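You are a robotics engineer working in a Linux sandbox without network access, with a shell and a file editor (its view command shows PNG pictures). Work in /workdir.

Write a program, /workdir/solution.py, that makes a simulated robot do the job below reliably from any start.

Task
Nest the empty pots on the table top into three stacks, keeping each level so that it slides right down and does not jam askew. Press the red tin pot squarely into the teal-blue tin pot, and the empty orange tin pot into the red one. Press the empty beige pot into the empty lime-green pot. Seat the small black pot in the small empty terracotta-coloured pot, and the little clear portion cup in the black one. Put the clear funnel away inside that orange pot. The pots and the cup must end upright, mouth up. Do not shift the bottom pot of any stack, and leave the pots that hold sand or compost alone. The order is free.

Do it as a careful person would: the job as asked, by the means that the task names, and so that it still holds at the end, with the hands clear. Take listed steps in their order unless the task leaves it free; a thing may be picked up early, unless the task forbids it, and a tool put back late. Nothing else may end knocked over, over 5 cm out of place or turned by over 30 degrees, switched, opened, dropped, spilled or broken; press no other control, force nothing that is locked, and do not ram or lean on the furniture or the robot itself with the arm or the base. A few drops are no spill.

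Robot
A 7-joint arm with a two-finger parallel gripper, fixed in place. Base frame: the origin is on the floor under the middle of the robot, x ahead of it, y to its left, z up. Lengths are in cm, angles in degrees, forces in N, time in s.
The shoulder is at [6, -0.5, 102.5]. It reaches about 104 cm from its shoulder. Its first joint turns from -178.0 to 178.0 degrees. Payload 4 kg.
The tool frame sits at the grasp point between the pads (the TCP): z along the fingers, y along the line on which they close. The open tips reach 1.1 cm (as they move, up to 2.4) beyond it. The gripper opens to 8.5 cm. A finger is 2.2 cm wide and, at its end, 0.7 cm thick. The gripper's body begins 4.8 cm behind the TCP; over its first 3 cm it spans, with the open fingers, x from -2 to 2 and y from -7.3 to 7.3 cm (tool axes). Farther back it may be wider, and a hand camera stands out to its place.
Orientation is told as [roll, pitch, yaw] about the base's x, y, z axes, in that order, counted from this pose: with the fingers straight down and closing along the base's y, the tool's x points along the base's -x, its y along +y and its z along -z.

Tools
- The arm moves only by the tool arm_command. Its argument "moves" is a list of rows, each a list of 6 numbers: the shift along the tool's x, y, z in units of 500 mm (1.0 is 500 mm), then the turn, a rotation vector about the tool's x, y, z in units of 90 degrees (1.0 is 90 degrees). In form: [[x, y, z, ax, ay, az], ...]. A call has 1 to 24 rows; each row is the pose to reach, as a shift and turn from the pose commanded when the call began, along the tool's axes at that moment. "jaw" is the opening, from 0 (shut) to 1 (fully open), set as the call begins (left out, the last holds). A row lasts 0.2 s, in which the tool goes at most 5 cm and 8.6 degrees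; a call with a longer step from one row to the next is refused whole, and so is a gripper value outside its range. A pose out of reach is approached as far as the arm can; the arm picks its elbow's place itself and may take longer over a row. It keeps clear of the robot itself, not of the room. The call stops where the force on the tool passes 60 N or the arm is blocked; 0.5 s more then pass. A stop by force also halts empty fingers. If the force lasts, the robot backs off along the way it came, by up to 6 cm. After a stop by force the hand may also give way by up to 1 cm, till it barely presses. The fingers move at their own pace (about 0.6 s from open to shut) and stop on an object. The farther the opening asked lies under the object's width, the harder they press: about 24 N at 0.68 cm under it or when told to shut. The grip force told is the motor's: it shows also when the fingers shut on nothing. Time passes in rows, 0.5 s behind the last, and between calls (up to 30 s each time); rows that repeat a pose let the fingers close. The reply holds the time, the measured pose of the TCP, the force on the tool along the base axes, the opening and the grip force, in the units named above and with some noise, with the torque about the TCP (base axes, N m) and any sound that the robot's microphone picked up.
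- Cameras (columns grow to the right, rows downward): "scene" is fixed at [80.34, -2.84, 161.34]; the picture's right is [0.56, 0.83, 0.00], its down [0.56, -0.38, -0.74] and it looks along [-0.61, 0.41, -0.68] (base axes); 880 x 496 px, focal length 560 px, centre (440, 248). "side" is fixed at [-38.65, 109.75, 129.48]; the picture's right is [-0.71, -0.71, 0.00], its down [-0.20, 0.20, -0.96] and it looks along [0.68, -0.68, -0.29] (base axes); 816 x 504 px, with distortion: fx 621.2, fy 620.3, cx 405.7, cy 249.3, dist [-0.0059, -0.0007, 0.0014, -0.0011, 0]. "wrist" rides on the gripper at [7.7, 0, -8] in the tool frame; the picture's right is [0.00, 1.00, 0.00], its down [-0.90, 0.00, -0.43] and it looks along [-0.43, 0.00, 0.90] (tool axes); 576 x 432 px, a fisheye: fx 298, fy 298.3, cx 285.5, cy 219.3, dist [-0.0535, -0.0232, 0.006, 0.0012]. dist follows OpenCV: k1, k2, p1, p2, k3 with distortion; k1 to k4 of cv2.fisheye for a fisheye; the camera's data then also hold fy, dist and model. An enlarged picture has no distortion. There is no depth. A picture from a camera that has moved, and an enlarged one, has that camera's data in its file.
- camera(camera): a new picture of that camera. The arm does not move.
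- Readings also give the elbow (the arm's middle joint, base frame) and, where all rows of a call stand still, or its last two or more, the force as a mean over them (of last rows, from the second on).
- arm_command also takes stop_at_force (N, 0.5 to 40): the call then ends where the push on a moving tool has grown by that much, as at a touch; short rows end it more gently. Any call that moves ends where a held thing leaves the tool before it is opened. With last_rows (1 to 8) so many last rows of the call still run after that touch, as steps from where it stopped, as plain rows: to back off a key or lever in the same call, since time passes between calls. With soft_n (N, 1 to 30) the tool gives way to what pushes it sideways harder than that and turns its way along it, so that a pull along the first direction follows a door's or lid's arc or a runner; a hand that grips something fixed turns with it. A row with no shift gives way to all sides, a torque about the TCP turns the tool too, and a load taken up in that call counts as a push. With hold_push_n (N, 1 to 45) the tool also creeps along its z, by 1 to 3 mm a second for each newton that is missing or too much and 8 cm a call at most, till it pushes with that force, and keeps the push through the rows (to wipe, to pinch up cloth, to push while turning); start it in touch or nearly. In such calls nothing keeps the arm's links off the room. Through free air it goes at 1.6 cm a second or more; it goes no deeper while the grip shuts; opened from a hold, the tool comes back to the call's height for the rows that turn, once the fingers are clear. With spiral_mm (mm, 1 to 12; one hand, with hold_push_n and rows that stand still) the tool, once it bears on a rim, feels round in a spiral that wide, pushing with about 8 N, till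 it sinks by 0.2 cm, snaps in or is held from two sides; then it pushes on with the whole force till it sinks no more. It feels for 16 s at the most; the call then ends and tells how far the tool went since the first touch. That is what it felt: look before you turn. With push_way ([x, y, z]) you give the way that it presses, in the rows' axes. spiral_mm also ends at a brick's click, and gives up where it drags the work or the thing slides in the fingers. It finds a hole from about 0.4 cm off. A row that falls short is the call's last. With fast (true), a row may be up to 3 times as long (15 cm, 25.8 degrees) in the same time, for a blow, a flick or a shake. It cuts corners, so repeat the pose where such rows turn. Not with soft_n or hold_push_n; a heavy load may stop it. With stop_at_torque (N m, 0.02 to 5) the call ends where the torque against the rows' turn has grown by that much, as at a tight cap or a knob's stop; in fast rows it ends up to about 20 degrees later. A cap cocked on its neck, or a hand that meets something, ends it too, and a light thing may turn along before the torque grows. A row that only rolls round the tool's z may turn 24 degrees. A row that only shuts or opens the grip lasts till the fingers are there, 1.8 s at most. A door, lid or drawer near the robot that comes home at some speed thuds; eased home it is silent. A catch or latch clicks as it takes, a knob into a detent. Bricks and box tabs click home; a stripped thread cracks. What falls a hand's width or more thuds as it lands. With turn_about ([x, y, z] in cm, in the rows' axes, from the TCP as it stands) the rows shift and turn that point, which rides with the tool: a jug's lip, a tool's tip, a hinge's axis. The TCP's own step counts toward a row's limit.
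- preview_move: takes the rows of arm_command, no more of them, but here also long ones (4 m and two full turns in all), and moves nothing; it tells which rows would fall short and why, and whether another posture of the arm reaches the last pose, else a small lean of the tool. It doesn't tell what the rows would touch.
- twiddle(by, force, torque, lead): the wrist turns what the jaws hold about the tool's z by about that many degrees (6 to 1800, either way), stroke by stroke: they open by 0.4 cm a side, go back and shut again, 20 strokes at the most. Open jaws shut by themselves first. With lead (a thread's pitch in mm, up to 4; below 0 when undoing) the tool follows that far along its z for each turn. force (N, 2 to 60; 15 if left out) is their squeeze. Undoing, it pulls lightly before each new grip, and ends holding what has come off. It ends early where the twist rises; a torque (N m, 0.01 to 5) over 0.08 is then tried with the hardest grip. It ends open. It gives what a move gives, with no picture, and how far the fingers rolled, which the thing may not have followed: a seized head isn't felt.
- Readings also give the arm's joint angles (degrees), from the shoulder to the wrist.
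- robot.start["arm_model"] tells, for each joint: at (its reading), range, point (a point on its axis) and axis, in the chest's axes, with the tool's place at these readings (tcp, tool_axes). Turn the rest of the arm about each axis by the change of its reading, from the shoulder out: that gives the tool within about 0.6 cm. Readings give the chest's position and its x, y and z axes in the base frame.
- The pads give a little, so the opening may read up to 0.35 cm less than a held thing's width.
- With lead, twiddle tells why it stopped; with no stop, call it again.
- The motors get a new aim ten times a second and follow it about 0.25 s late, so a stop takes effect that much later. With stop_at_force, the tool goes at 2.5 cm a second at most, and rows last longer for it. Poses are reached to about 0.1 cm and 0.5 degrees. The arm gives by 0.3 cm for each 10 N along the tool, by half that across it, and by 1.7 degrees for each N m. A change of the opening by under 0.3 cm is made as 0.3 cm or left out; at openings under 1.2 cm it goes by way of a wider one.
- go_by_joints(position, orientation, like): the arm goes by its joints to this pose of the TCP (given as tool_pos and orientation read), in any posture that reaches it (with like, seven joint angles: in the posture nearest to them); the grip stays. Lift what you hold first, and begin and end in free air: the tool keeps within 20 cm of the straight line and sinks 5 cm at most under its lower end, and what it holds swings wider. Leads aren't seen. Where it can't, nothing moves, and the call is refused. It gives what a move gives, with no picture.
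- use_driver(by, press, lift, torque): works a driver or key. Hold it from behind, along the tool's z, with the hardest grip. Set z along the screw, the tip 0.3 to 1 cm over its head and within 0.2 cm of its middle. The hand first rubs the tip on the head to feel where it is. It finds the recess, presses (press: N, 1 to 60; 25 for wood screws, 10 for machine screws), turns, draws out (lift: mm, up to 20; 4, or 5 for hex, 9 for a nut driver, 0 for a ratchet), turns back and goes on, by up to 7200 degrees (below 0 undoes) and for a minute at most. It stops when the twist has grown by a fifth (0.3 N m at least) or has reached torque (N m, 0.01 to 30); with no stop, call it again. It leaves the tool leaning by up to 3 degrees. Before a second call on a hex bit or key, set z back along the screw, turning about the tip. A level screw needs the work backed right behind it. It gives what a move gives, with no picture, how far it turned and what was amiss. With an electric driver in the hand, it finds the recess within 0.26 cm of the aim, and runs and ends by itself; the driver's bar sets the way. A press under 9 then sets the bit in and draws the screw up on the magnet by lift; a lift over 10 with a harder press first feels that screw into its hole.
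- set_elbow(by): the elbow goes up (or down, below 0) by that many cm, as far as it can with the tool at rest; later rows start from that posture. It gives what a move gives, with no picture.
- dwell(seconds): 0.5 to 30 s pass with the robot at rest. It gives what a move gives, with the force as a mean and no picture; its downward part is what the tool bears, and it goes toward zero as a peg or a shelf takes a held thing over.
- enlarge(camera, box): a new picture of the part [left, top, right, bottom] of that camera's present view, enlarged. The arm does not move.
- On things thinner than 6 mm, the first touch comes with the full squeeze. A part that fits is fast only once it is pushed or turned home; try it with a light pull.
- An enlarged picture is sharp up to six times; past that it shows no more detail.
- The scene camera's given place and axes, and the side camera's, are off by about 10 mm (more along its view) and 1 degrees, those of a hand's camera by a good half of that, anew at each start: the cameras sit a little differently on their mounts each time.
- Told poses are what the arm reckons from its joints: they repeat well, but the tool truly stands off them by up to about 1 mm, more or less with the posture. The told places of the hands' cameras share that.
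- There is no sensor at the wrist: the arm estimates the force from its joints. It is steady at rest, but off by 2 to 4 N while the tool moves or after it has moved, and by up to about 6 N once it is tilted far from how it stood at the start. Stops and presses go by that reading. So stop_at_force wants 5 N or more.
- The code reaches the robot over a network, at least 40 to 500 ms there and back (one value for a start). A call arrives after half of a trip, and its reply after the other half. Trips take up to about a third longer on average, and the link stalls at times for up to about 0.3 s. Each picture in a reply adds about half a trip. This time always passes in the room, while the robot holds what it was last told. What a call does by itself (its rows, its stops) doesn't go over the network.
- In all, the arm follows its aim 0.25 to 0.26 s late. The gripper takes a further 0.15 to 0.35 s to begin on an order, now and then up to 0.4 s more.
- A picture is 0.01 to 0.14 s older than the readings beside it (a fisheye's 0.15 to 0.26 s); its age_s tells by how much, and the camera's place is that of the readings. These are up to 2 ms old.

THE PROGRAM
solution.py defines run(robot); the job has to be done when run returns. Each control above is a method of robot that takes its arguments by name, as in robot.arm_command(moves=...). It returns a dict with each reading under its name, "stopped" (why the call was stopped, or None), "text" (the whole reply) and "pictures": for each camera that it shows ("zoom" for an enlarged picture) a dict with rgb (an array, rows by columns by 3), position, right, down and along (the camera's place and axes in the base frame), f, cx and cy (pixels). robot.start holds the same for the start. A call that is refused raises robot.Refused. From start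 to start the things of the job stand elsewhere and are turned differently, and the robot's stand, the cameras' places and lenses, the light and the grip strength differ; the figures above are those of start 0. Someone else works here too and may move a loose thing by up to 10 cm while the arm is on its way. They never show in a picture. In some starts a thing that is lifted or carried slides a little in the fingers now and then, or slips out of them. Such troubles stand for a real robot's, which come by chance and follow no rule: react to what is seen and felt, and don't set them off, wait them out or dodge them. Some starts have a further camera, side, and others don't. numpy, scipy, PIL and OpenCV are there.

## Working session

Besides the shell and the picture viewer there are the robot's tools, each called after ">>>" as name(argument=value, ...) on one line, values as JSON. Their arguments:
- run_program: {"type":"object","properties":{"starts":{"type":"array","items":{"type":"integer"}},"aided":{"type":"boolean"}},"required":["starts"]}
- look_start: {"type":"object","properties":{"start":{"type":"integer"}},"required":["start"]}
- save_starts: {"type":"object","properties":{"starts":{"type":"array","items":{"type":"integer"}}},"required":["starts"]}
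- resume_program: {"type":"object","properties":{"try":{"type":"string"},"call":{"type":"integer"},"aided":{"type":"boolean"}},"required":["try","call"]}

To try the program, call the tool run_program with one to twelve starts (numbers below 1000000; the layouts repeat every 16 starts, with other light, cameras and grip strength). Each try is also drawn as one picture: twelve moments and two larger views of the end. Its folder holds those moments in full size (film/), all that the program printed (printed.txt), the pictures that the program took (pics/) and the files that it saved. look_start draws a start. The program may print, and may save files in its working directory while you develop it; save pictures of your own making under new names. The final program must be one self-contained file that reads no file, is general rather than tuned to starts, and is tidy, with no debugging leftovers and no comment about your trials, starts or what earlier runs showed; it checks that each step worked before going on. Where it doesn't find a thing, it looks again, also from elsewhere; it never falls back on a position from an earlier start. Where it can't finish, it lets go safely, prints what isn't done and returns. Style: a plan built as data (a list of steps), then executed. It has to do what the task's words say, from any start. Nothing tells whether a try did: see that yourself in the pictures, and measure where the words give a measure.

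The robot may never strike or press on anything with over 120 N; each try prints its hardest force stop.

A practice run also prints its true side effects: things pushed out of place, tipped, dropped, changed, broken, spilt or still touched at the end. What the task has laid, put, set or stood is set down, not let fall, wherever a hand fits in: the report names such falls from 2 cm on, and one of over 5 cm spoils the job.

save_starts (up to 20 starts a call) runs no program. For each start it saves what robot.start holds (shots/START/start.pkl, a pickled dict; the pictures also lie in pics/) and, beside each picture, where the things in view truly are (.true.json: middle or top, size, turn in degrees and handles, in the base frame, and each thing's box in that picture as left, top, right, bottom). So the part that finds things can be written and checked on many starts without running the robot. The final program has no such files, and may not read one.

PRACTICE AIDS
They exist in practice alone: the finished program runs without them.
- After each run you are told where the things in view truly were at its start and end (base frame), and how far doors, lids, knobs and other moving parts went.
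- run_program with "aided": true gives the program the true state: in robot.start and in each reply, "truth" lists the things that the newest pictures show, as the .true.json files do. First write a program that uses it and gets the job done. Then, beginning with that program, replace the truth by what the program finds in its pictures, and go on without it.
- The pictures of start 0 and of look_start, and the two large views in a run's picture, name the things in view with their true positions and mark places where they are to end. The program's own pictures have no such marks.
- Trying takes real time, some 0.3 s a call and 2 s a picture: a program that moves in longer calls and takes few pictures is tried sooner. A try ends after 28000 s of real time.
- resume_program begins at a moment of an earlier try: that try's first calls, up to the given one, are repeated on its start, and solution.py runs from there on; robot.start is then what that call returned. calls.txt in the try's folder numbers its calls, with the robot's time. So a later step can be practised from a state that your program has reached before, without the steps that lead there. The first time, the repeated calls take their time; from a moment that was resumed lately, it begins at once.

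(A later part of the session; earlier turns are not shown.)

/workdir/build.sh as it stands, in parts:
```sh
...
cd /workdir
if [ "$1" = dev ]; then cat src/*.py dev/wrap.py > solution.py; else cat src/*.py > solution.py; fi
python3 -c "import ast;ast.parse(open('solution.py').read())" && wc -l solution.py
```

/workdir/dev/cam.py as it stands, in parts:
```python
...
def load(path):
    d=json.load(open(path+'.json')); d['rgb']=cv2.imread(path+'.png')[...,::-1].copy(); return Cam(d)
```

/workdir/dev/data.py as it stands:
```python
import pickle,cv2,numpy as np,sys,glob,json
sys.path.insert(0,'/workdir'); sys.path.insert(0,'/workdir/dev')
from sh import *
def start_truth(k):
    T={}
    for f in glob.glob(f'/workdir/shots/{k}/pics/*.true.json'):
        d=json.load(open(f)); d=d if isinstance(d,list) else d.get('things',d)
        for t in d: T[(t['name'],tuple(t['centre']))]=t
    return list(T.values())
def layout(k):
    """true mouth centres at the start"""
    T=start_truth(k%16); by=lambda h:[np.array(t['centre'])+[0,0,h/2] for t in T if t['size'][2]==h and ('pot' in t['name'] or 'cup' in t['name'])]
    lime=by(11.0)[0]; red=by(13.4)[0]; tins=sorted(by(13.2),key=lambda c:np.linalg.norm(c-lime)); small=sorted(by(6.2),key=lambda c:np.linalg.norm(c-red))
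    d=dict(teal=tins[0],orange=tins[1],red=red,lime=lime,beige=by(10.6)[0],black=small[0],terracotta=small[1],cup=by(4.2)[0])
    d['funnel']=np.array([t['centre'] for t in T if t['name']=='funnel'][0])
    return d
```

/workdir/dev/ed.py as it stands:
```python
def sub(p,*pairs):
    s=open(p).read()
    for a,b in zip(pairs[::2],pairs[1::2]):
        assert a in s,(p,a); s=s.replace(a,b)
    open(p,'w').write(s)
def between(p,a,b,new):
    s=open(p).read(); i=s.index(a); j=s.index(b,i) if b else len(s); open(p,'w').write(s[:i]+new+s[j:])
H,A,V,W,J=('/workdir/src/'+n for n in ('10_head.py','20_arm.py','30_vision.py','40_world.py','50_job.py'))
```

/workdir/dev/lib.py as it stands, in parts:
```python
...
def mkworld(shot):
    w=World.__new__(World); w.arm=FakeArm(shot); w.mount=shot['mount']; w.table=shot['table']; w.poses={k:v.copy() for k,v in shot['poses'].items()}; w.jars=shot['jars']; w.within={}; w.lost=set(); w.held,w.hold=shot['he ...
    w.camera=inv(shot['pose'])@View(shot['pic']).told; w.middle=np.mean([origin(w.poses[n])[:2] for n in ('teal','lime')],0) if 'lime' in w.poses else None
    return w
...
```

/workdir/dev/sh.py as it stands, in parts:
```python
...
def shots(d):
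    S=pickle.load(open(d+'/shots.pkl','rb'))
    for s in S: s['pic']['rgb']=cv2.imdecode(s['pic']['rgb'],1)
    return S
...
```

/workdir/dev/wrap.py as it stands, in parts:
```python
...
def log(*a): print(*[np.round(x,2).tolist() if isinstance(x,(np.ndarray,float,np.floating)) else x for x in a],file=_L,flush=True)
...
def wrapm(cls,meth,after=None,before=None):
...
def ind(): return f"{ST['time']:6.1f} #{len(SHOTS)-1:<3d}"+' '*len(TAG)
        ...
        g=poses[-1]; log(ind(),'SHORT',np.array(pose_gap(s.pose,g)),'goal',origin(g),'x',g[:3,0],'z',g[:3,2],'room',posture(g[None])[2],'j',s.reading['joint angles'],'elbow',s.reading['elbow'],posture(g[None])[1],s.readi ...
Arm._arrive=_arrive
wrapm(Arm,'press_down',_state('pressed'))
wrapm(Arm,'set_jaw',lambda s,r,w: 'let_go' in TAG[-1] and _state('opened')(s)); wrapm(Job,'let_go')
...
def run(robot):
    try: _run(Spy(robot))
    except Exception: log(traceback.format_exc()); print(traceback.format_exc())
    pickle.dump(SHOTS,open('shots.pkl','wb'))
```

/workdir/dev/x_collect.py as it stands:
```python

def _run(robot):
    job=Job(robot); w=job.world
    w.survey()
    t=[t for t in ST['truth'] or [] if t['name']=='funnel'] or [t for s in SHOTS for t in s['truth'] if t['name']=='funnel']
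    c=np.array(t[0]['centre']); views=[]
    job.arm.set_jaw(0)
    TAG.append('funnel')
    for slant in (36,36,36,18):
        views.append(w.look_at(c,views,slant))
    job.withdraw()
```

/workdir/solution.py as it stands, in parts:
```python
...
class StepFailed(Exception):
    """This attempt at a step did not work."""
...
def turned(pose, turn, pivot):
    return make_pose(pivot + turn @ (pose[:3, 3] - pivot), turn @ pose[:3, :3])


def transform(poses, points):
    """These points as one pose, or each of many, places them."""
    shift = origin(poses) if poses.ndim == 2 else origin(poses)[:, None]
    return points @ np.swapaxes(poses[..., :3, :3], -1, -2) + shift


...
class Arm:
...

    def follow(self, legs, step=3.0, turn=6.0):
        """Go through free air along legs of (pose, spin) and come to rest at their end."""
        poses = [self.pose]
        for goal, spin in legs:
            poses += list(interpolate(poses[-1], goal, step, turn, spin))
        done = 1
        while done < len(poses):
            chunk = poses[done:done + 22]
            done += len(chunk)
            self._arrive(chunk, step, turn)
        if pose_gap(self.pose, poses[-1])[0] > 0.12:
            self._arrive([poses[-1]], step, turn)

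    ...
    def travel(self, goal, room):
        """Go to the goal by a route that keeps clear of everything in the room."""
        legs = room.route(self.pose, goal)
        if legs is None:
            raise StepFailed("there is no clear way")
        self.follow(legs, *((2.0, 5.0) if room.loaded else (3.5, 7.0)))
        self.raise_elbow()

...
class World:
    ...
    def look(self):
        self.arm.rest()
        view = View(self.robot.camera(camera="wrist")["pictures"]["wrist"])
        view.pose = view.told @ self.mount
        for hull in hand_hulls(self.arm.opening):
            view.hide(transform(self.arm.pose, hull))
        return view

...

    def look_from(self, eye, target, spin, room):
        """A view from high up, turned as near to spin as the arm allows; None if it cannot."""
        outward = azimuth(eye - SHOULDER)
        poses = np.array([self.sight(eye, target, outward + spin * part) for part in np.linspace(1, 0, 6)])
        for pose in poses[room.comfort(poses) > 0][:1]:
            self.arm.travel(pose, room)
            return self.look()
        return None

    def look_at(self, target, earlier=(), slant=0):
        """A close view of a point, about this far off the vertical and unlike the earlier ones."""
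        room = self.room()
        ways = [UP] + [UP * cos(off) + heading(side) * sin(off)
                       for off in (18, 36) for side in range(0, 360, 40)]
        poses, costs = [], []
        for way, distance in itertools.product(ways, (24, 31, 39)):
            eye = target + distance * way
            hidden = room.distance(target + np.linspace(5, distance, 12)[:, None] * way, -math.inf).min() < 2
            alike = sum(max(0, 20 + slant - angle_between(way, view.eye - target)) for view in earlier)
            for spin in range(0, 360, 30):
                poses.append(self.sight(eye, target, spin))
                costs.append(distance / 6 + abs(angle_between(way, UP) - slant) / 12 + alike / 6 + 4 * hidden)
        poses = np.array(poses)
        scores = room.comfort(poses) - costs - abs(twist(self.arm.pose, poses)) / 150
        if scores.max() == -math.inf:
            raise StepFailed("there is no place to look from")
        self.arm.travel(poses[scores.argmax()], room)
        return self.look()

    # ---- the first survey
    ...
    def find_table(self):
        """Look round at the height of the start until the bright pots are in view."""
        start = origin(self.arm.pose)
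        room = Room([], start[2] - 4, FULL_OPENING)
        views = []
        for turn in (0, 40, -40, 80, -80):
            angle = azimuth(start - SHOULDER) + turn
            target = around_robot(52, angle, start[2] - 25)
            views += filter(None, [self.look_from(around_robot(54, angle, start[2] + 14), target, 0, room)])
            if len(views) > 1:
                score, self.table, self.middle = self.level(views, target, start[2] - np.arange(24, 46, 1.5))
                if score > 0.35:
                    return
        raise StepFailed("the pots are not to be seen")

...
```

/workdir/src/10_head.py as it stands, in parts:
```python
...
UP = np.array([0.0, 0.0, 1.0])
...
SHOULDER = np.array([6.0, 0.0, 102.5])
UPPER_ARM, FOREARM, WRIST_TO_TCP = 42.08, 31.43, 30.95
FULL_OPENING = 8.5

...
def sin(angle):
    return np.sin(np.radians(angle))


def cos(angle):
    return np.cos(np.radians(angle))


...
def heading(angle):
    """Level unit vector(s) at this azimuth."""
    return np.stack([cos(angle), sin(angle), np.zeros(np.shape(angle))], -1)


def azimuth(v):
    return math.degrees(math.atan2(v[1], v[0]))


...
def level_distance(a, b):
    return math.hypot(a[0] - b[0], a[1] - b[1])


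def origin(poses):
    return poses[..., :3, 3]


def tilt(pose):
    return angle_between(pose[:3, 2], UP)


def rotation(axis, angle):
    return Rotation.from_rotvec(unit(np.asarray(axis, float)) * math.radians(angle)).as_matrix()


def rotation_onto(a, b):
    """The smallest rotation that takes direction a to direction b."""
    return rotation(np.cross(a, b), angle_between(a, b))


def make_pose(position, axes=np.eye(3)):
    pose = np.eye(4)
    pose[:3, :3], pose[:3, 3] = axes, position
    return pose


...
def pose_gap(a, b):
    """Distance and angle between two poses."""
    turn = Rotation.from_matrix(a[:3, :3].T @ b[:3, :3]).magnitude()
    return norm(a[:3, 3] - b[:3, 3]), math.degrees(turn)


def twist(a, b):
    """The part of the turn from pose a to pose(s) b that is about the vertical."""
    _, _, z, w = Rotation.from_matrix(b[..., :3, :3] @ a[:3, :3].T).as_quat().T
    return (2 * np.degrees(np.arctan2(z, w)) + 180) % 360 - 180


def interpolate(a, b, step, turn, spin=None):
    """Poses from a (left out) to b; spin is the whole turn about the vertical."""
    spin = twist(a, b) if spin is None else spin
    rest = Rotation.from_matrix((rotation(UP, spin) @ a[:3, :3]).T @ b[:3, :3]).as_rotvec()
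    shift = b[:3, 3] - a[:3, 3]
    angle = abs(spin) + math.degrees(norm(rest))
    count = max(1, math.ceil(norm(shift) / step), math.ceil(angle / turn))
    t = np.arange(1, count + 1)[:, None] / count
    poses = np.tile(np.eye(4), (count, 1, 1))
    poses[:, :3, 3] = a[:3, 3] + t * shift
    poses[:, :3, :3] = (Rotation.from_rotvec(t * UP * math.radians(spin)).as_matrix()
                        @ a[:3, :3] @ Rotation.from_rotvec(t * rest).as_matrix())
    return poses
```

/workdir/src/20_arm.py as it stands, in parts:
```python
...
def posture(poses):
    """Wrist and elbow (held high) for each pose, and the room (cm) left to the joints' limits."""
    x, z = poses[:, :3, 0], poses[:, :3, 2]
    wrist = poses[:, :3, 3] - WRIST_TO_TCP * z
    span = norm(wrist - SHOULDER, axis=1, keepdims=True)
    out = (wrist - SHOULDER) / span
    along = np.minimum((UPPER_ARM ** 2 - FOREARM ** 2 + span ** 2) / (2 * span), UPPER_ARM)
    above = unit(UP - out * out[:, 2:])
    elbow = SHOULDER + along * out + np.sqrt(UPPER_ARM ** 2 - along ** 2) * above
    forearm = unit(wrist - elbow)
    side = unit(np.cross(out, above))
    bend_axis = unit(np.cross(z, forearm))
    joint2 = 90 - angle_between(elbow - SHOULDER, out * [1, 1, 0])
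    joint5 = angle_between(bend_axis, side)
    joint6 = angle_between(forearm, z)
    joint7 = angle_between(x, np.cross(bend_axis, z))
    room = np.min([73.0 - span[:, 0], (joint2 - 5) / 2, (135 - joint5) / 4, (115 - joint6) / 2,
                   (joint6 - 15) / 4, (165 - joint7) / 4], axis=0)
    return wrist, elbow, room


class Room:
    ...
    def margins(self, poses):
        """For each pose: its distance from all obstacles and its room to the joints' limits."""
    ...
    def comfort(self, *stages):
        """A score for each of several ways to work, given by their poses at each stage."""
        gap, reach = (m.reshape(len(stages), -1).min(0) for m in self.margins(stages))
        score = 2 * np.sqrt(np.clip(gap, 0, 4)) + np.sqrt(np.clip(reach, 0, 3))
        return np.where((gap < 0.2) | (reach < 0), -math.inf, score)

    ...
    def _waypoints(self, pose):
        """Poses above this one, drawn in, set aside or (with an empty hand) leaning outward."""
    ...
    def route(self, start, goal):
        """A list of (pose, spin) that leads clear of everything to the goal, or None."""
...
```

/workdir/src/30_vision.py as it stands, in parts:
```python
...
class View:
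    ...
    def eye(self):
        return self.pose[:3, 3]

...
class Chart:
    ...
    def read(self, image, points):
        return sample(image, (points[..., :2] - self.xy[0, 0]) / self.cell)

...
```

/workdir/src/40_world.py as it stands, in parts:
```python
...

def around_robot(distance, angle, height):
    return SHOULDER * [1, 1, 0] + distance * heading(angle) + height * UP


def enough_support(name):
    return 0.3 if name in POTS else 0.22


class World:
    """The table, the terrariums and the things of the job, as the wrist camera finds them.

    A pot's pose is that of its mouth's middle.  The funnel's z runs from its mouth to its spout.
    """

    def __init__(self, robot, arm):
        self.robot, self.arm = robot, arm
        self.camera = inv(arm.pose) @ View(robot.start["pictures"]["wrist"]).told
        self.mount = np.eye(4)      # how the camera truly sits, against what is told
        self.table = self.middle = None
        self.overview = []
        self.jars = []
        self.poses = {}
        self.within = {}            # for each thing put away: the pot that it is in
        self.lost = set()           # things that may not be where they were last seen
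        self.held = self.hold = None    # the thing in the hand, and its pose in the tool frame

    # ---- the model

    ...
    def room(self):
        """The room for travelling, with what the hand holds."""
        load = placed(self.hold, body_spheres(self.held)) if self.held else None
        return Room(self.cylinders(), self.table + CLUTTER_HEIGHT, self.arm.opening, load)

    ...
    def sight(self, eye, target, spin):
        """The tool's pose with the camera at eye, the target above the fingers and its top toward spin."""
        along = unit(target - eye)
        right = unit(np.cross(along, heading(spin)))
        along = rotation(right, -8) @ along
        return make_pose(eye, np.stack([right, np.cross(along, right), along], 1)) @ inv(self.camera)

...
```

View /workdir/v/a.png

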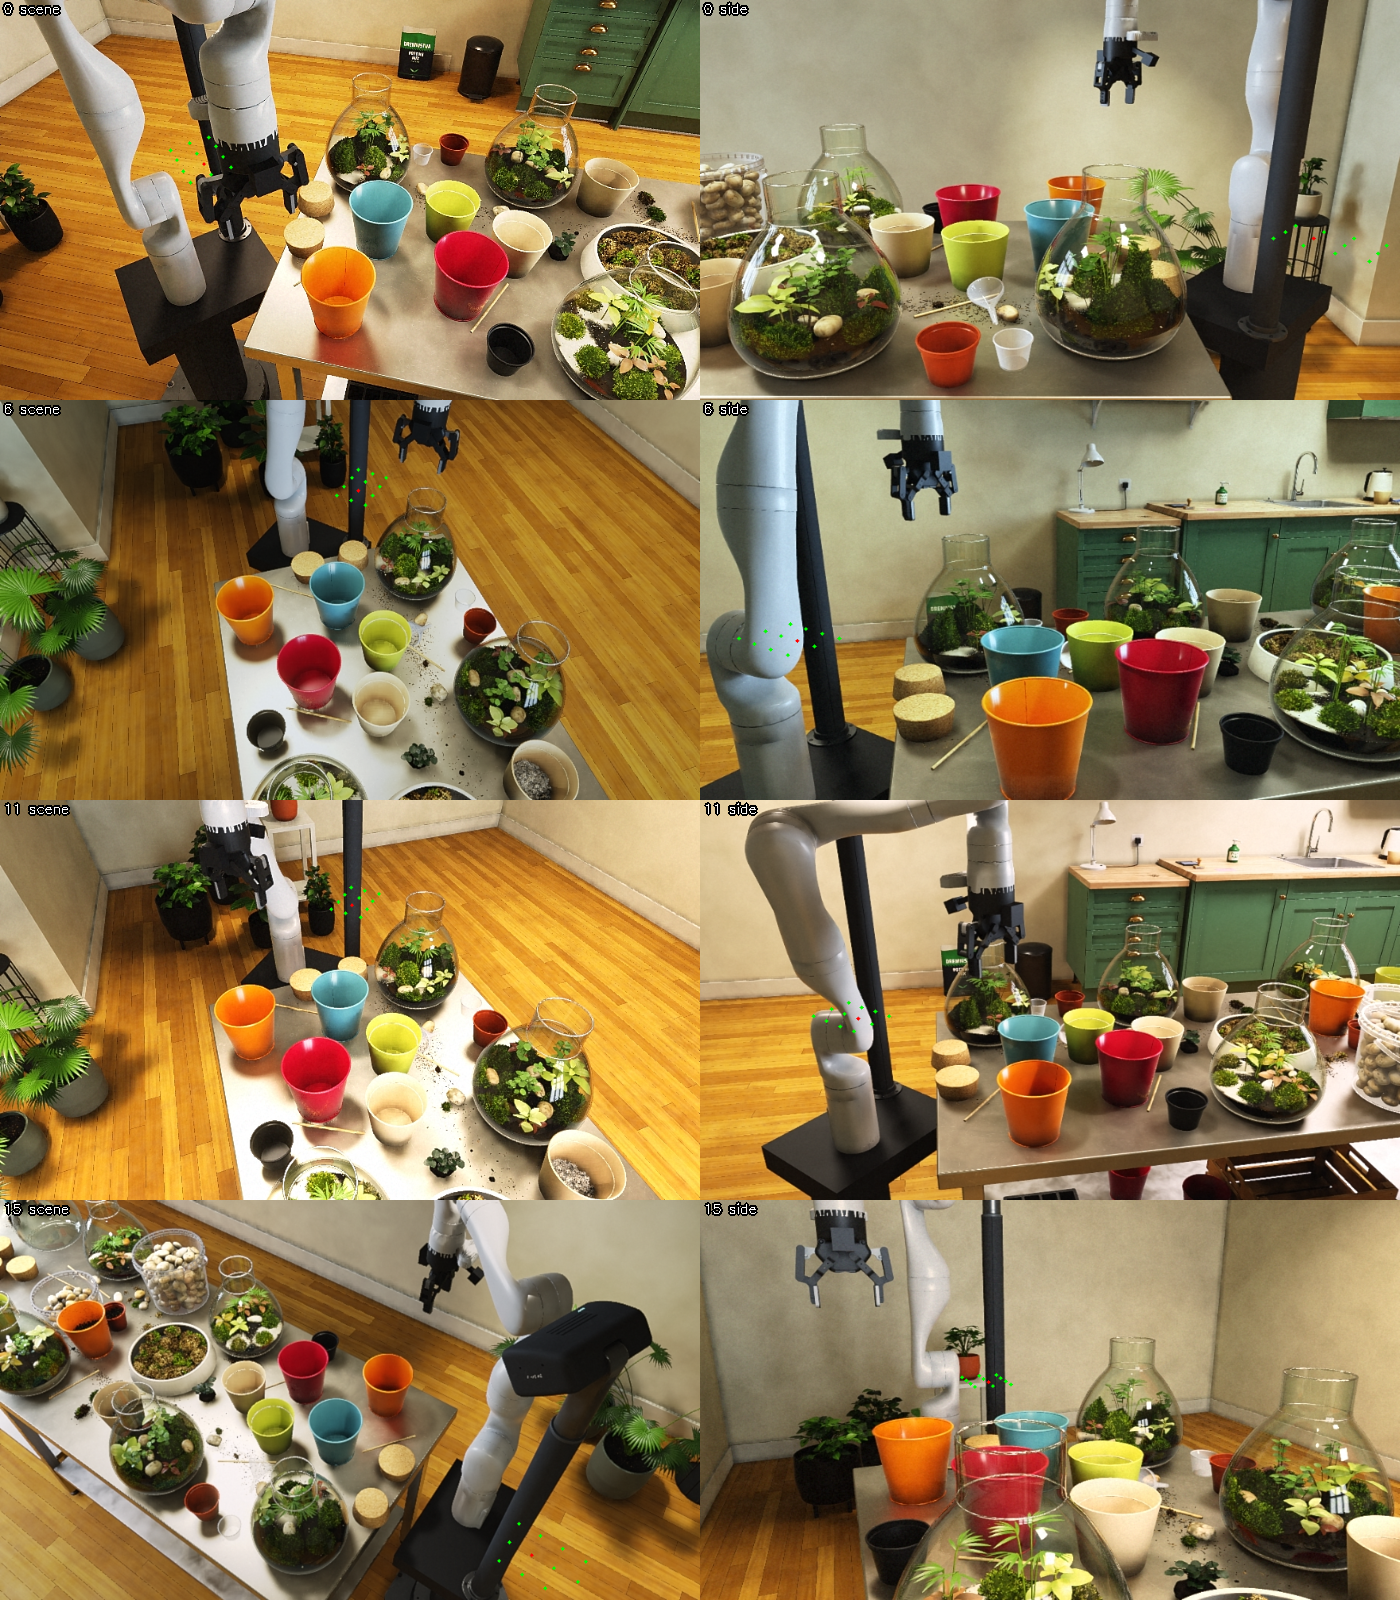

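```bash
cd /workdir; cat > /tmp/e.py <<'E'
import sys; sys.path.insert(0,'dev')
from ed import *
between(H,'def interpolate(',None,'''def around_robot(distance, angle, height):
    return SHOULDER * [1, 1, 0] + distance * heading(angle) + height * UP


def bearing(pose):
    """The azimuth at which the pose lies from the shoulder."""
    return azimuth(origin(pose) - SHOULDER)


def interpolate(a, b, step, turn, spin=None):
    """Poses from a (left out) to b on an arc round the robot; spin is the turn about the vertical."""
    spin = twist(a, b) if spin is None else spin
    rest = Rotation.from_matrix((rotation(UP, spin) @ a[:3, :3]).T @ b[:3, :3]).as_rotvec()
    whole_turn = abs(spin) + math.degrees(norm(rest))
    count = max(1, math.ceil(pose_gap(a, b)[0] / step), math.ceil(whole_turn / turn))
    t = np.arange(1, count + 1)[:, None] / count
    first, last = (np.array([level_distance(origin(pose), SHOULDER), bearing(pose), pose[2, 3]])
                   for pose in (a, b))
    distance, angle, height = (first + t * (last - first)).T
    poses = np.tile(np.eye(4), (count, 1, 1))
    poses[:, :3, 3] = around_robot(distance[:, None], angle, height[:, None])
    poses[:, :3, :3] = (Rotation.from_rotvec(t * UP * math.radians(spin)).as_matrix()
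                        @ a[:3, :3] @ Rotation.from_rotvec(t * rest).as_matrix())
    return poses


''')
sub(W,'''def around_robot(distance, angle, height):
    return SHOULDER * [1, 1, 0] + distance * heading(angle) + height * UP


''','')
sub(A,'''    joint2 = 90 -''','''    joint1 = np.degrees(np.arctan2(out[:, 1], out[:, 0]))
    joint2 = 90 -''','''    room = np.min([73.0 - span[:, 0], (joint2 - 5) / 2, (135 - joint5) / 4, (115 - joint6) / 2,
                   (joint6 - 15) / 4, (165 - joint7) / 4], axis=0)''','''    room = np.min([73.0 - span[:, 0], (MAST_AZIMUTH - joint1) / 3, (joint2 - 5) / 2, (135 - joint5) / 4,
                   (115 - joint6) / 2, (joint6 - 15) / 4, (165 - joint7) / 4], axis=0)''')
sub(H,'FULL_OPENING = 8.5','MAST_AZIMUTH = 110.0    # farther left, the upper arm meets the robot\'s own mast\nFULL_OPENING = 8.5')
E
python3 /tmp/e.py; cat > dev/t_route.py <<'E'
exec(open('/workdir/dev/lib.py').read())
rng=np.random.default_rng(0)
for d in ('runs/021_start20','runs/021_start31','runs/021_start26'):
    S=shots(d); w=mkworld(S[-1]); room=w.room()
    targets=[origin(p) for p in w.poses.values()]
    ways=[UP]+[UP*cos(o)+heading(s)*sin(o) for o in (18,36) for s in range(0,360,40)]
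    P=np.array([w.sight(t+d*way,t,spin) for t in targets for way in ways for d in (24,31) for spin in range(0,360,30)])
    P=P[room.comfort(P)>4.5]; bad=0; t0=time.time(); L=[]; worst=0
    for i in range(40):
        a,b=P[rng.integers(len(P),size=2)]; t1=time.time()
        r=room.route(a,b); worst=max(worst,time.time()-t1)
        if r is None: bad+=1; print(' fail',origin(a),a[:3,2],origin(b),b[:3,2],*room.margins([a,b]))
        else: L.append(len(r))
    print(d,len(P),'bad',bad,'time',(time.time()-t0)/40,worst,np.bincount(L))
E
python3 dev/t_route.py
```

```text
 fail [ 45.7   37.93 112.79] [-0.12  0.31 -0.94] [ 19.04  58.72 109.2 ] [-0.37  0.44 -0.82] [12.45  9.38] [7.8  1.56]
runs/021_start20 963 bad 1 time 0.4534004807472229 6.527875185012817 [ 0 28  0 11]
 fail [ 34.8  -18.03 110.24] [ 0.29  0.5  -0.81] [ 50.34  10.71 113.25] [ 0.53 -0.57 -0.63] [11.13 11.36] [3.47 4.51]
 fail [ 41.97   9.05 113.27] [ 0.03  0.05 -1.  ] [ 36.14   1.21 107.41] [ 0.23 -0.75 -0.63] [13.45  9.02] [0.52 1.47]
runs/021_start31 1021 bad 2 time 0.29227718710899353 2.405628204345703 [ 0 33  0  5]
 fail [ 39.     4.71 107.44] [ 0.23  0.74 -0.63] [ 29.57  49.75 110.93] [ 0.16 -0.03 -0.99] [ 9.1  12.53] [1.26 1.47]
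runs/021_start26 993 bad 1 time 0.127560955286026 1.1851258277893066 [ 0 34  0  5]
```

```bash
cd /workdir; cat > /tmp/e.py <<'E'
import sys; sys.path.insert(0,'dev')
from ed import *
between(A,'    def _waypoints(','    def route(','''    def _waypoints(self, pose):
        """Poses above this one and shifted; an empty hand may also point down or outward."""
        out = heading(bearing(pose))
        ways = [pose[:3, 2]] + [out * sin(lean) - UP * cos(lean) for lean in (8, 28) if not self.loaded]
        shifts = ((0, 0), (-5, 0), (-12, 0), (6, 0), (13, 0), (-4, 9), (-4, -9))
        poses = np.array([make_pose(origin(pose) + rise * UP + ahead * out + aside * np.cross(UP, out),
                                    rotation_onto(pose[:3, 2], way) @ pose[:3, :3])
                          for rise in (0, 4, 8, 13, 18, 24) for ahead, aside in shifts for way in ways])
        return [pose, *poses[self.comfort(poses) > 0]]

''')
E
python3 /tmp/e.py; sed -i 's/range(40)/range(100)/; s/t0)\/40/t0)\/100/' dev/t_route.py; python3 dev/t_route.py; grep -n "turned(" src/*.py
```

```text
 fail [ 40.68   9.59 116.2 ] [-0.37  0.44 -0.82] [ 29.99  46.58 116.91] [-0.15  0.27 -0.95] [16.79 16.31] [0.8  8.15]
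runs/021_start20 963 bad 1 time 0.27431023836135865 1.6228342056274414 [ 0 72  0 27]
 fail [ 46.07  -1.37 107.1 ] [-0.26  0.75 -0.61] [ 36.14   1.21 107.41] [ 0.23 -0.75 -0.63] [6.23 9.02] [2.72 1.47]
runs/021_start31 1021 bad 1 time 0.25538737773895265 1.828547716140747 [ 0 73  0 26]
runs/021_start26 993 bad 0 time 0.2850602078437805 1.8133034706115723 [ 0 71  0 29]
src/10_head.py:159:def turned(pose, turn, pivot):
```

```bash
cd /workdir; cat > /tmp/t.py <<'E'
exec(open('/workdir/dev/lib.py').read())
def fk(m,q):
    T=np.eye(4)
    for p,a,q0,qq in zip(m['point'],m['axis'],m['at'],q):
        R=rotation(a,qq-q0); p=np.array(p)+[0,0,102.5]; T=T@make_pose(p-R@p,R)
    return T@make_pose(np.array(m['tcp'])+[0,0,102.5],np.array(m['tool_axes']).T)
for k in range(16):
    d=pickle.load(open(f'shots/{k}/start.pkl','rb')); m=d['arm_model']; az=azimuth(np.array(d['tool_pos'])-SHOULDER)
    q1=np.array([min(az,85),17,0,52,0,97,0]); q0=np.array(m['at'])
    P=np.array([fk(m,q0+t*(q1-q0)) for t in np.linspace(0,1,11)])
    print(k,P[:,2,3],level_distance(origin(P[-1]),SHOULDER),180-tilt(P[-1]))
E
python3 /tmp/t.py
```

```text
0 [117.41 118.18 118.93 119.64 120.32 120.98 121.62 122.23 122.82 123.4  123.97] 49.1551769225413 13.996553663612701
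1 [117.41 118.02 118.63 119.26 119.9  120.56 121.22 121.89 122.58 123.27 123.97] 49.1306349761247 13.999470876559286
2 [117.39 118.13 118.85 119.55 120.23 120.89 121.54 122.17 122.79 123.39 123.97] 49.13862568723892 13.995865237594103
3 [120.54 120.91 121.27 121.62 121.97 122.32 122.66 122.99 123.32 123.65 123.97] 49.15004316202885 13.998008514619443
4 [117.44 118.09 118.74 119.39 120.05 120.7  121.35 122.01 122.66 123.31 123.96] 49.13136357616687 13.999943160234324
5 [120.34 120.68 121.02 121.37 121.72 122.09 122.45 122.82 123.2  123.59 123.97] 49.13857533506478 14.001118726133058
6 [117.43 118.06 118.69 119.33 119.97 120.63 121.29 121.95 122.62 123.3  123.97] 49.13168097791902 14.003302862113287
7 [117.45 118.09 118.74 119.39 120.04 120.7  121.35 122.01 122.66 123.32 123.97] 49.14036155524965 13.99994786443412
8 [120.93 121.26 121.59 121.9  122.22 122.52 122.82 123.12 123.41 123.69 123.97] 49.13018328541682 13.995972506963682
9 [117.39 118.13 118.85 119.55 120.23 120.9  121.54 122.17 122.79 123.39 123.97] 49.13355407489075 13.995692842378247
10 [122.28 122.31 122.36 122.45 122.56 122.71 122.89 123.11 123.36 123.65 123.98] 49.14985520929542 14.012516062268219
11 [120.57 123.48 125.85 127.59 128.65 129.02 128.76 127.96 126.78 125.38 123.97] 49.13504542697835 13.993635592996668
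12 [120.26 120.63 120.99 121.36 121.73 122.1  122.48 122.85 123.23 123.6  123.98] 49.14514104880203 14.003018336685983
13 [117.43 118.08 118.72 119.37 120.03 120.68 121.34 122.   122.65 123.31 123.97] 49.13911925801782 13.999077069158403
14 [121.53 121.74 121.96 122.19 122.43 122.67 122.92 123.17 123.43 123.7  123.98] 49.13700982921728 14.00149672375747
15 [120.96 121.4  121.79 122.13 122.44 122.71 122.96 123.2  123.44 123.7  123.98] 49.127662403168195 14.003718737959332
```

```bash
cd /workdir; cat > /tmp/e.py <<'E'
import sys; sys.path.insert(0,'dev')
from ed import *
between(H,'def turned(','def transform(','')
sub(A,'''    def follow(self''','''    def unfold(self):
        """Go up and out by the joints, into the posture that the planning counts on."""
        angle = bearing(self.pose)
        with contextlib.suppress(self.robot.Refused):
            self.reading = self.robot.go_by_joints(
                position=around_robot(48, angle, self.pose[2, 3] + 4).tolist(),
                orientation=[0, 14, angle - math.copysign(180, angle)], like=[angle, 17, 0, 52, 0, 97, 0])

    def follow(self''')
between(W,'    def look_from(','    def look_at(','''    def look_from(self, poses, scores, room):
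        """A view from the best of these poses that the arm gets to; None if there is none."""
        scores = scores + room.comfort(poses)
        for best in np.argsort(-scores)[:4]:
            if scores[best] > -math.inf:
                with contextlib.suppress(StepFailed):
                    self.arm.travel(poses[best], room)
                    return self.look()
        return None

    def look_down(self, eye, target, spin, room):
        """A view from high up, turned as near to spin as the arm allows; None if there is none."""
        parts = np.linspace(0, 1, 6)
        poses = np.array([self.sight(eye, target, azimuth(eye - SHOULDER) + spin * part) for part in parts])
        return self.look_from(poses, 5 * parts, room)

''')
sub(W,'''        scores = room.comfort(poses) - costs - abs(twist(self.arm.pose, poses)) / 150
        if scores.max() == -math.inf:
            raise StepFailed("there is no place to look from")
        self.arm.travel(poses[scores.argmax()], room)
        return self.look()
''','''        view = self.look_from(poses, -abs(twist(self.arm.pose, poses)) / 150 - costs, room)
        if view is None:
            raise StepFailed("there is no place to look from")
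        return view
''','self.look_from(around_robot','self.look_down(around_robot','''        views = []
        for turn in (0, 40, -40, 80, -80):''','''        views = []
        self.arm.unfold()
        for turn in (0, -40, 40, -80, 80):''')
sub('dev/wrap.py','''except Exception: log(traceback.format_exc()); print(traceback.format_exc())''','''except Exception: log(traceback.format_exc()); print(traceback.format_exc()[-300:])''',
'''Arm._arrive=_arrive''','''Arm._arrive=_arrive
wrapm(Room,'route',lambda s,r,a,b: r is None and log(ind(),'NOROUTE',origin(a),a[:3,2],origin(b),b[:3,2],*s.margins([a,b])))''')
E
python3 /tmp/e.py; cat src/*.py dev/wrap.py dev/x_collect.py > solution.py
```

```text
(no output)
```

>>> run_program(starts=[11,22], aided=true)

```text
start 11: the program ran to its end; ended at 169 s after 76 calls; force stops 0; side effects: none; picture: runs/022_start11/film.png
truly, at the start (base frame, cm): tin plant pot middle [51.0, 34.8, 91.7], turned -25.0 degrees; tin plant pot middle [29.7, 29.7, 91.6], turned 135.0 degrees; tin plant pot middle [43.3, 12.9, 91.6], turned -8.0 degrees; fibre plant pot middle [49.9, 51.1, 90.3], turned 135.0 degrees; fibre plant pot middle [35.4, 45.3, 90.5], turned 135.0 degrees; spare nursery pot middle [65.1, 32.5, 88.1], turned 135.0 degrees; spare nursery pot middle [18.4, 63.6, 88.1], turned 135.0 degrees; portion cup middle [11.3, 58.0, 87.1], turned 135.0 degrees; funnel middle [24.4, 51.2, 86.6], turned 100.0 degrees; planting stick middle [28.9, 15.6, 85.2], turned 99.0 degrees; cork stopper middle [21.3, 15.6, 87.2], turned -175.0 degrees; cork stopper middle [10.8, 24.4, 87.2], turned 135.0 degrees
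truly, at the end (base frame, cm): tin plant pot middle [51.0, 34.8, 91.7], turned -25.0 degrees; tin plant pot middle [29.7, 29.7, 91.6], turned 135.0 degrees; tin plant pot middle [43.3, 12.9, 91.6], turned -8.0 degrees; fibre plant pot middle [49.9, 51.1, 90.3], turned 135.0 degrees; fibre plant pot middle [35.4, 45.3, 90.5], turned 135.0 degrees; spare nursery pot middle [65.1, 32.5, 88.1], turned 135.0 degrees; spare nursery pot middle [18.4, 63.6, 88.1], turned 135.0 degrees; portion cup middle [11.3, 58.0, 87.1], turned 135.0 degrees; funnel middle [24.4, 51.2, 86.6], turned 100.0 degrees; pebble middle [16.0, 41.7, 90.9], turned -57.0 degrees; terrarium middle [7.9, 41.9, 98.5], turned 135.0 degrees; pebble middle [6.9, 44.4, 91.0], turned -176.0 degrees; cork stopper middle [10.8, 24.4, 87.2], turned 135.0 degrees; cork stopper middle [21.3, 15.6, 87.2], turned -175.0 degrees; pebble middle [21.3, 50.1, 85.9], turned 173.0 degrees; planting stick middle [28.9, 15.6, 85.2], turned 99.0 degrees

start 22: the program ran to its end; ended at 152 s after 75 calls; force stops 0; side effects: none; picture: runs/022_start22/film.png
truly, at the start (base frame, cm): tin plant pot middle [51.0, 34.8, 91.7], turned -25.0 degrees; tin plant pot middle [29.7, 29.7, 91.6], turned 135.0 degrees; tin plant pot middle [43.8, 13.0, 91.6], turned 49.0 degrees; fibre plant pot middle [49.9, 51.1, 90.3], turned 135.0 degrees; fibre plant pot middle [35.4, 45.3, 90.5], turned 135.0 degrees; spare nursery pot middle [65.1, 32.5, 88.1], turned 135.0 degrees; spare nursery pot middle [18.4, 63.6, 88.1], turned 135.0 degrees; portion cup middle [11.3, 58.0, 87.1], turned 135.0 degrees; funnel middle [24.4, 51.2, 86.6], turned 100.0 degrees; pebble middle [6.9, 44.4, 91.0], turned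 -176.0 degrees; terrarium middle [7.9, 41.9, 98.5], turned 135.0 degrees; pebble middle [16.0, 41.7, 90.9], turned -57.0 degrees; cork stopper middle [10.8, 24.4, 87.2], turned 135.0 degrees; pebble middle [21.3, 50.1, 85.9], turned 173.0 degrees; cork stopper middle [21.3, 15.6, 87.2], turned -175.0 degrees
truly, at the end (base frame, cm): tin plant pot middle [51.0, 34.8, 91.7], turned -25.0 degrees; tin plant pot middle [29.7, 29.7, 91.6], turned 135.0 degrees; tin plant pot middle [43.8, 13.0, 91.6], turned 49.0 degrees; fibre plant pot middle [49.9, 51.1, 90.3], turned 135.0 degrees; fibre plant pot middle [35.4, 45.3, 90.5], turned 135.0 degrees; spare nursery pot middle [65.1, 32.5, 88.1], turned 135.0 degrees; spare nursery pot middle [18.4, 63.6, 88.1], turned 135.0 degrees; portion cup middle [11.3, 58.0, 87.1], turned 135.0 degrees; funnel middle [24.4, 51.2, 86.6], turned 100.0 degrees; pebble middle [16.0, 41.7, 90.9], turned -57.0 degrees; terrarium middle [7.9, 41.9, 98.5], turned 135.0 degrees; pebble middle [6.9, 44.4, 91.0], turned -176.0 degrees; cork stopper middle [10.8, 24.4, 87.2], turned 135.0 degrees; cork stopper middle [21.3, 15.6, 87.2], turned -175.0 degrees; pebble middle [21.3, 50.1, 85.9], turned 173.0 degrees; planting stick middle [28.9, 15.6, 85.2], turned 99.0 degrees
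```

```bash
cd /workdir; cut -c1-150 runs/022_start11/log.txt; cut -c1-120 runs/022_start11/joints.txt | awk 'NR<8 || NR%3==0'; grep -h "SHORT\|NOROUTE\|!!\|calibrate" runs/022_start22/log.txt | cut -c1-200
```

```text
  15.5 #1     level 0.029999999329447746 96.57 [50.02, 27.62]
  24.1 #2     level 0.7200000286102295 84.57 [43.5, 39.3]
  24.1 #2     sweep
  73.5 #11   level 0.75 85.57 [39.64, 37.04]
  73.5 #11   calibrate 9 table 85.2 mount [0.34, 0.24, 0.74] [0.14, -0.25, -0.35]
  73.5 #11   jars [[7.8, 42.0], [33.9, 73.8], [74.7, 48.9], [67.8, 70.8]]
 124.4 #17   calibrate 15 table 85.08 mount [0.24, 0.09, 0.86] [-0.03, -0.09, -0.33] 
           teal [29.61, 29.73, 98.28] err [-0.09, 0.03, 0.08] tilt 0.0/0 
           red [50.95, 34.86, 98.48] err [-0.05, 0.06, 0.08] tilt 0.0/0 
           orange [43.31, 12.94, 98.28] err [0.01, 0.04, 0.08] tilt 0.0/0 
           lime [35.33, 45.29, 96.08] err [-0.07, -0.01, 0.08] tilt 0.0/0 
           beige [49.83, 51.23, 95.68] err [-0.07, 0.13, 0.08] tilt 0.0/0 
           terracotta [18.41, 63.7, 91.28] err [0.01, 0.1, 0.08] tilt 0.0/0 
           black [65.0, 32.63, 91.28] err [-0.1, 0.13, 0.08] tilt 0.0/0
 124.4 #17   jars [[7.8, 42.0], [33.9, 73.8], [74.7, 48.9], [67.8, 70.8]]
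 165.8 #21    pose to withdraw score 5.14 of 33 at [19.07, 33.54, 121.08] tilt 0.0
7.9 go_by_joints  j [21.0, 15.8, 0.3, 52.3, -0.4, 98.1, 0.4] az 21 off [0.2, -0.5, 0.0] room 5.4
9.2 arm_command  j [21.3, 15.8, 0.3, 52.0, 0.1, 97.3, 0.3] az 21 off [0.3, -0.5, -0.0] room 5.4
14.1 arm_command  j [-9.8, 16.0, 15.3, 52.0, -5.7, 98.1, 3.6] az -19 off [0.4, 1.2, -0.0] room 5.6
22.8 arm_command  j [51.4, 17.1, -16.7, 51.1, 6.7, 98.0, -4.1] az 61 off [2.4, -1.1, -0.1] room 5.6
31.2 arm_command  j [40.9, 19.5, 10.8, 56.0, 10.0, 104.7, -89.5] az 35 off [-0.5, 0.8, -0.0] room 4.9
32.5 arm_command  j [41.0, 19.5, 10.8, 55.8, 10.0, 105.0, -89.9] az 35 off [-0.5, 0.8, -0.0] room 4.7
37.0 arm_command  j [22.9, 28.5, 2.6, 41.4, 1.0, 96.3, -40.1] az 22 off [0.0, -0.2, -0.1] room 4.1
42.5 arm_command  j [61.5, 15.2, 2.8, 66.8, 22.4, 84.1, -101.5] az 60 off [0.1, -0.0, -0.0] room 5.1
58.8 arm_command  j [16.1, 17.2, -27.8, 66.3, -13.9, 81.8, 95.9] az 35 off [2.8, -3.5, -0.3] room 5.1
72.2 arm_command  j [56.6, 26.4, -11.4, 48.9, 6.3, 84.8, -3.5] az 62 off [2.2, -1.0, -0.2] room 6.0
98.7 arm_command  j [-29.1, 16.1, 6.1, 102.3, -43.4, 91.1, 95.7] az -34 off [0.2, 0.3, 0.0] room 5.6
112.1 arm_command  j [24.9, 13.1, -34.9, 88.8, 34.9, 91.6, 149.1] az 53 off [4.0, -2.7, -0.4] room 2.3
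129.8 arm_command  j [55.8, 20.5, -19.8, 70.6, 20.6, 103.1, 47.2] az 69 off [3.6, -1.2, -0.3] room 6.9
144.8 arm_command  j [65.6, 21.5, 11.8, 90.6, -23.9, 59.5, -135.0] az 58 off [-1.4, 1.0, -0.0] room 6.3
157.8 arm_command  j [55.0, 55.8, -16.8, 29.5, -1.5, 110.5, -4.7] az 59 off [2.7, -1.4, -0.5] room 2.0
  54.7 #10   calibrate 9 table 85.18 mount [0.18, 0.14, -0.69] [0.19, -0.49, -0.42]
 113.2 #16   calibrate 15 table 85.03 mount [0.09, -0.01, -0.54] [0.04, -0.37, -0.39] 
```

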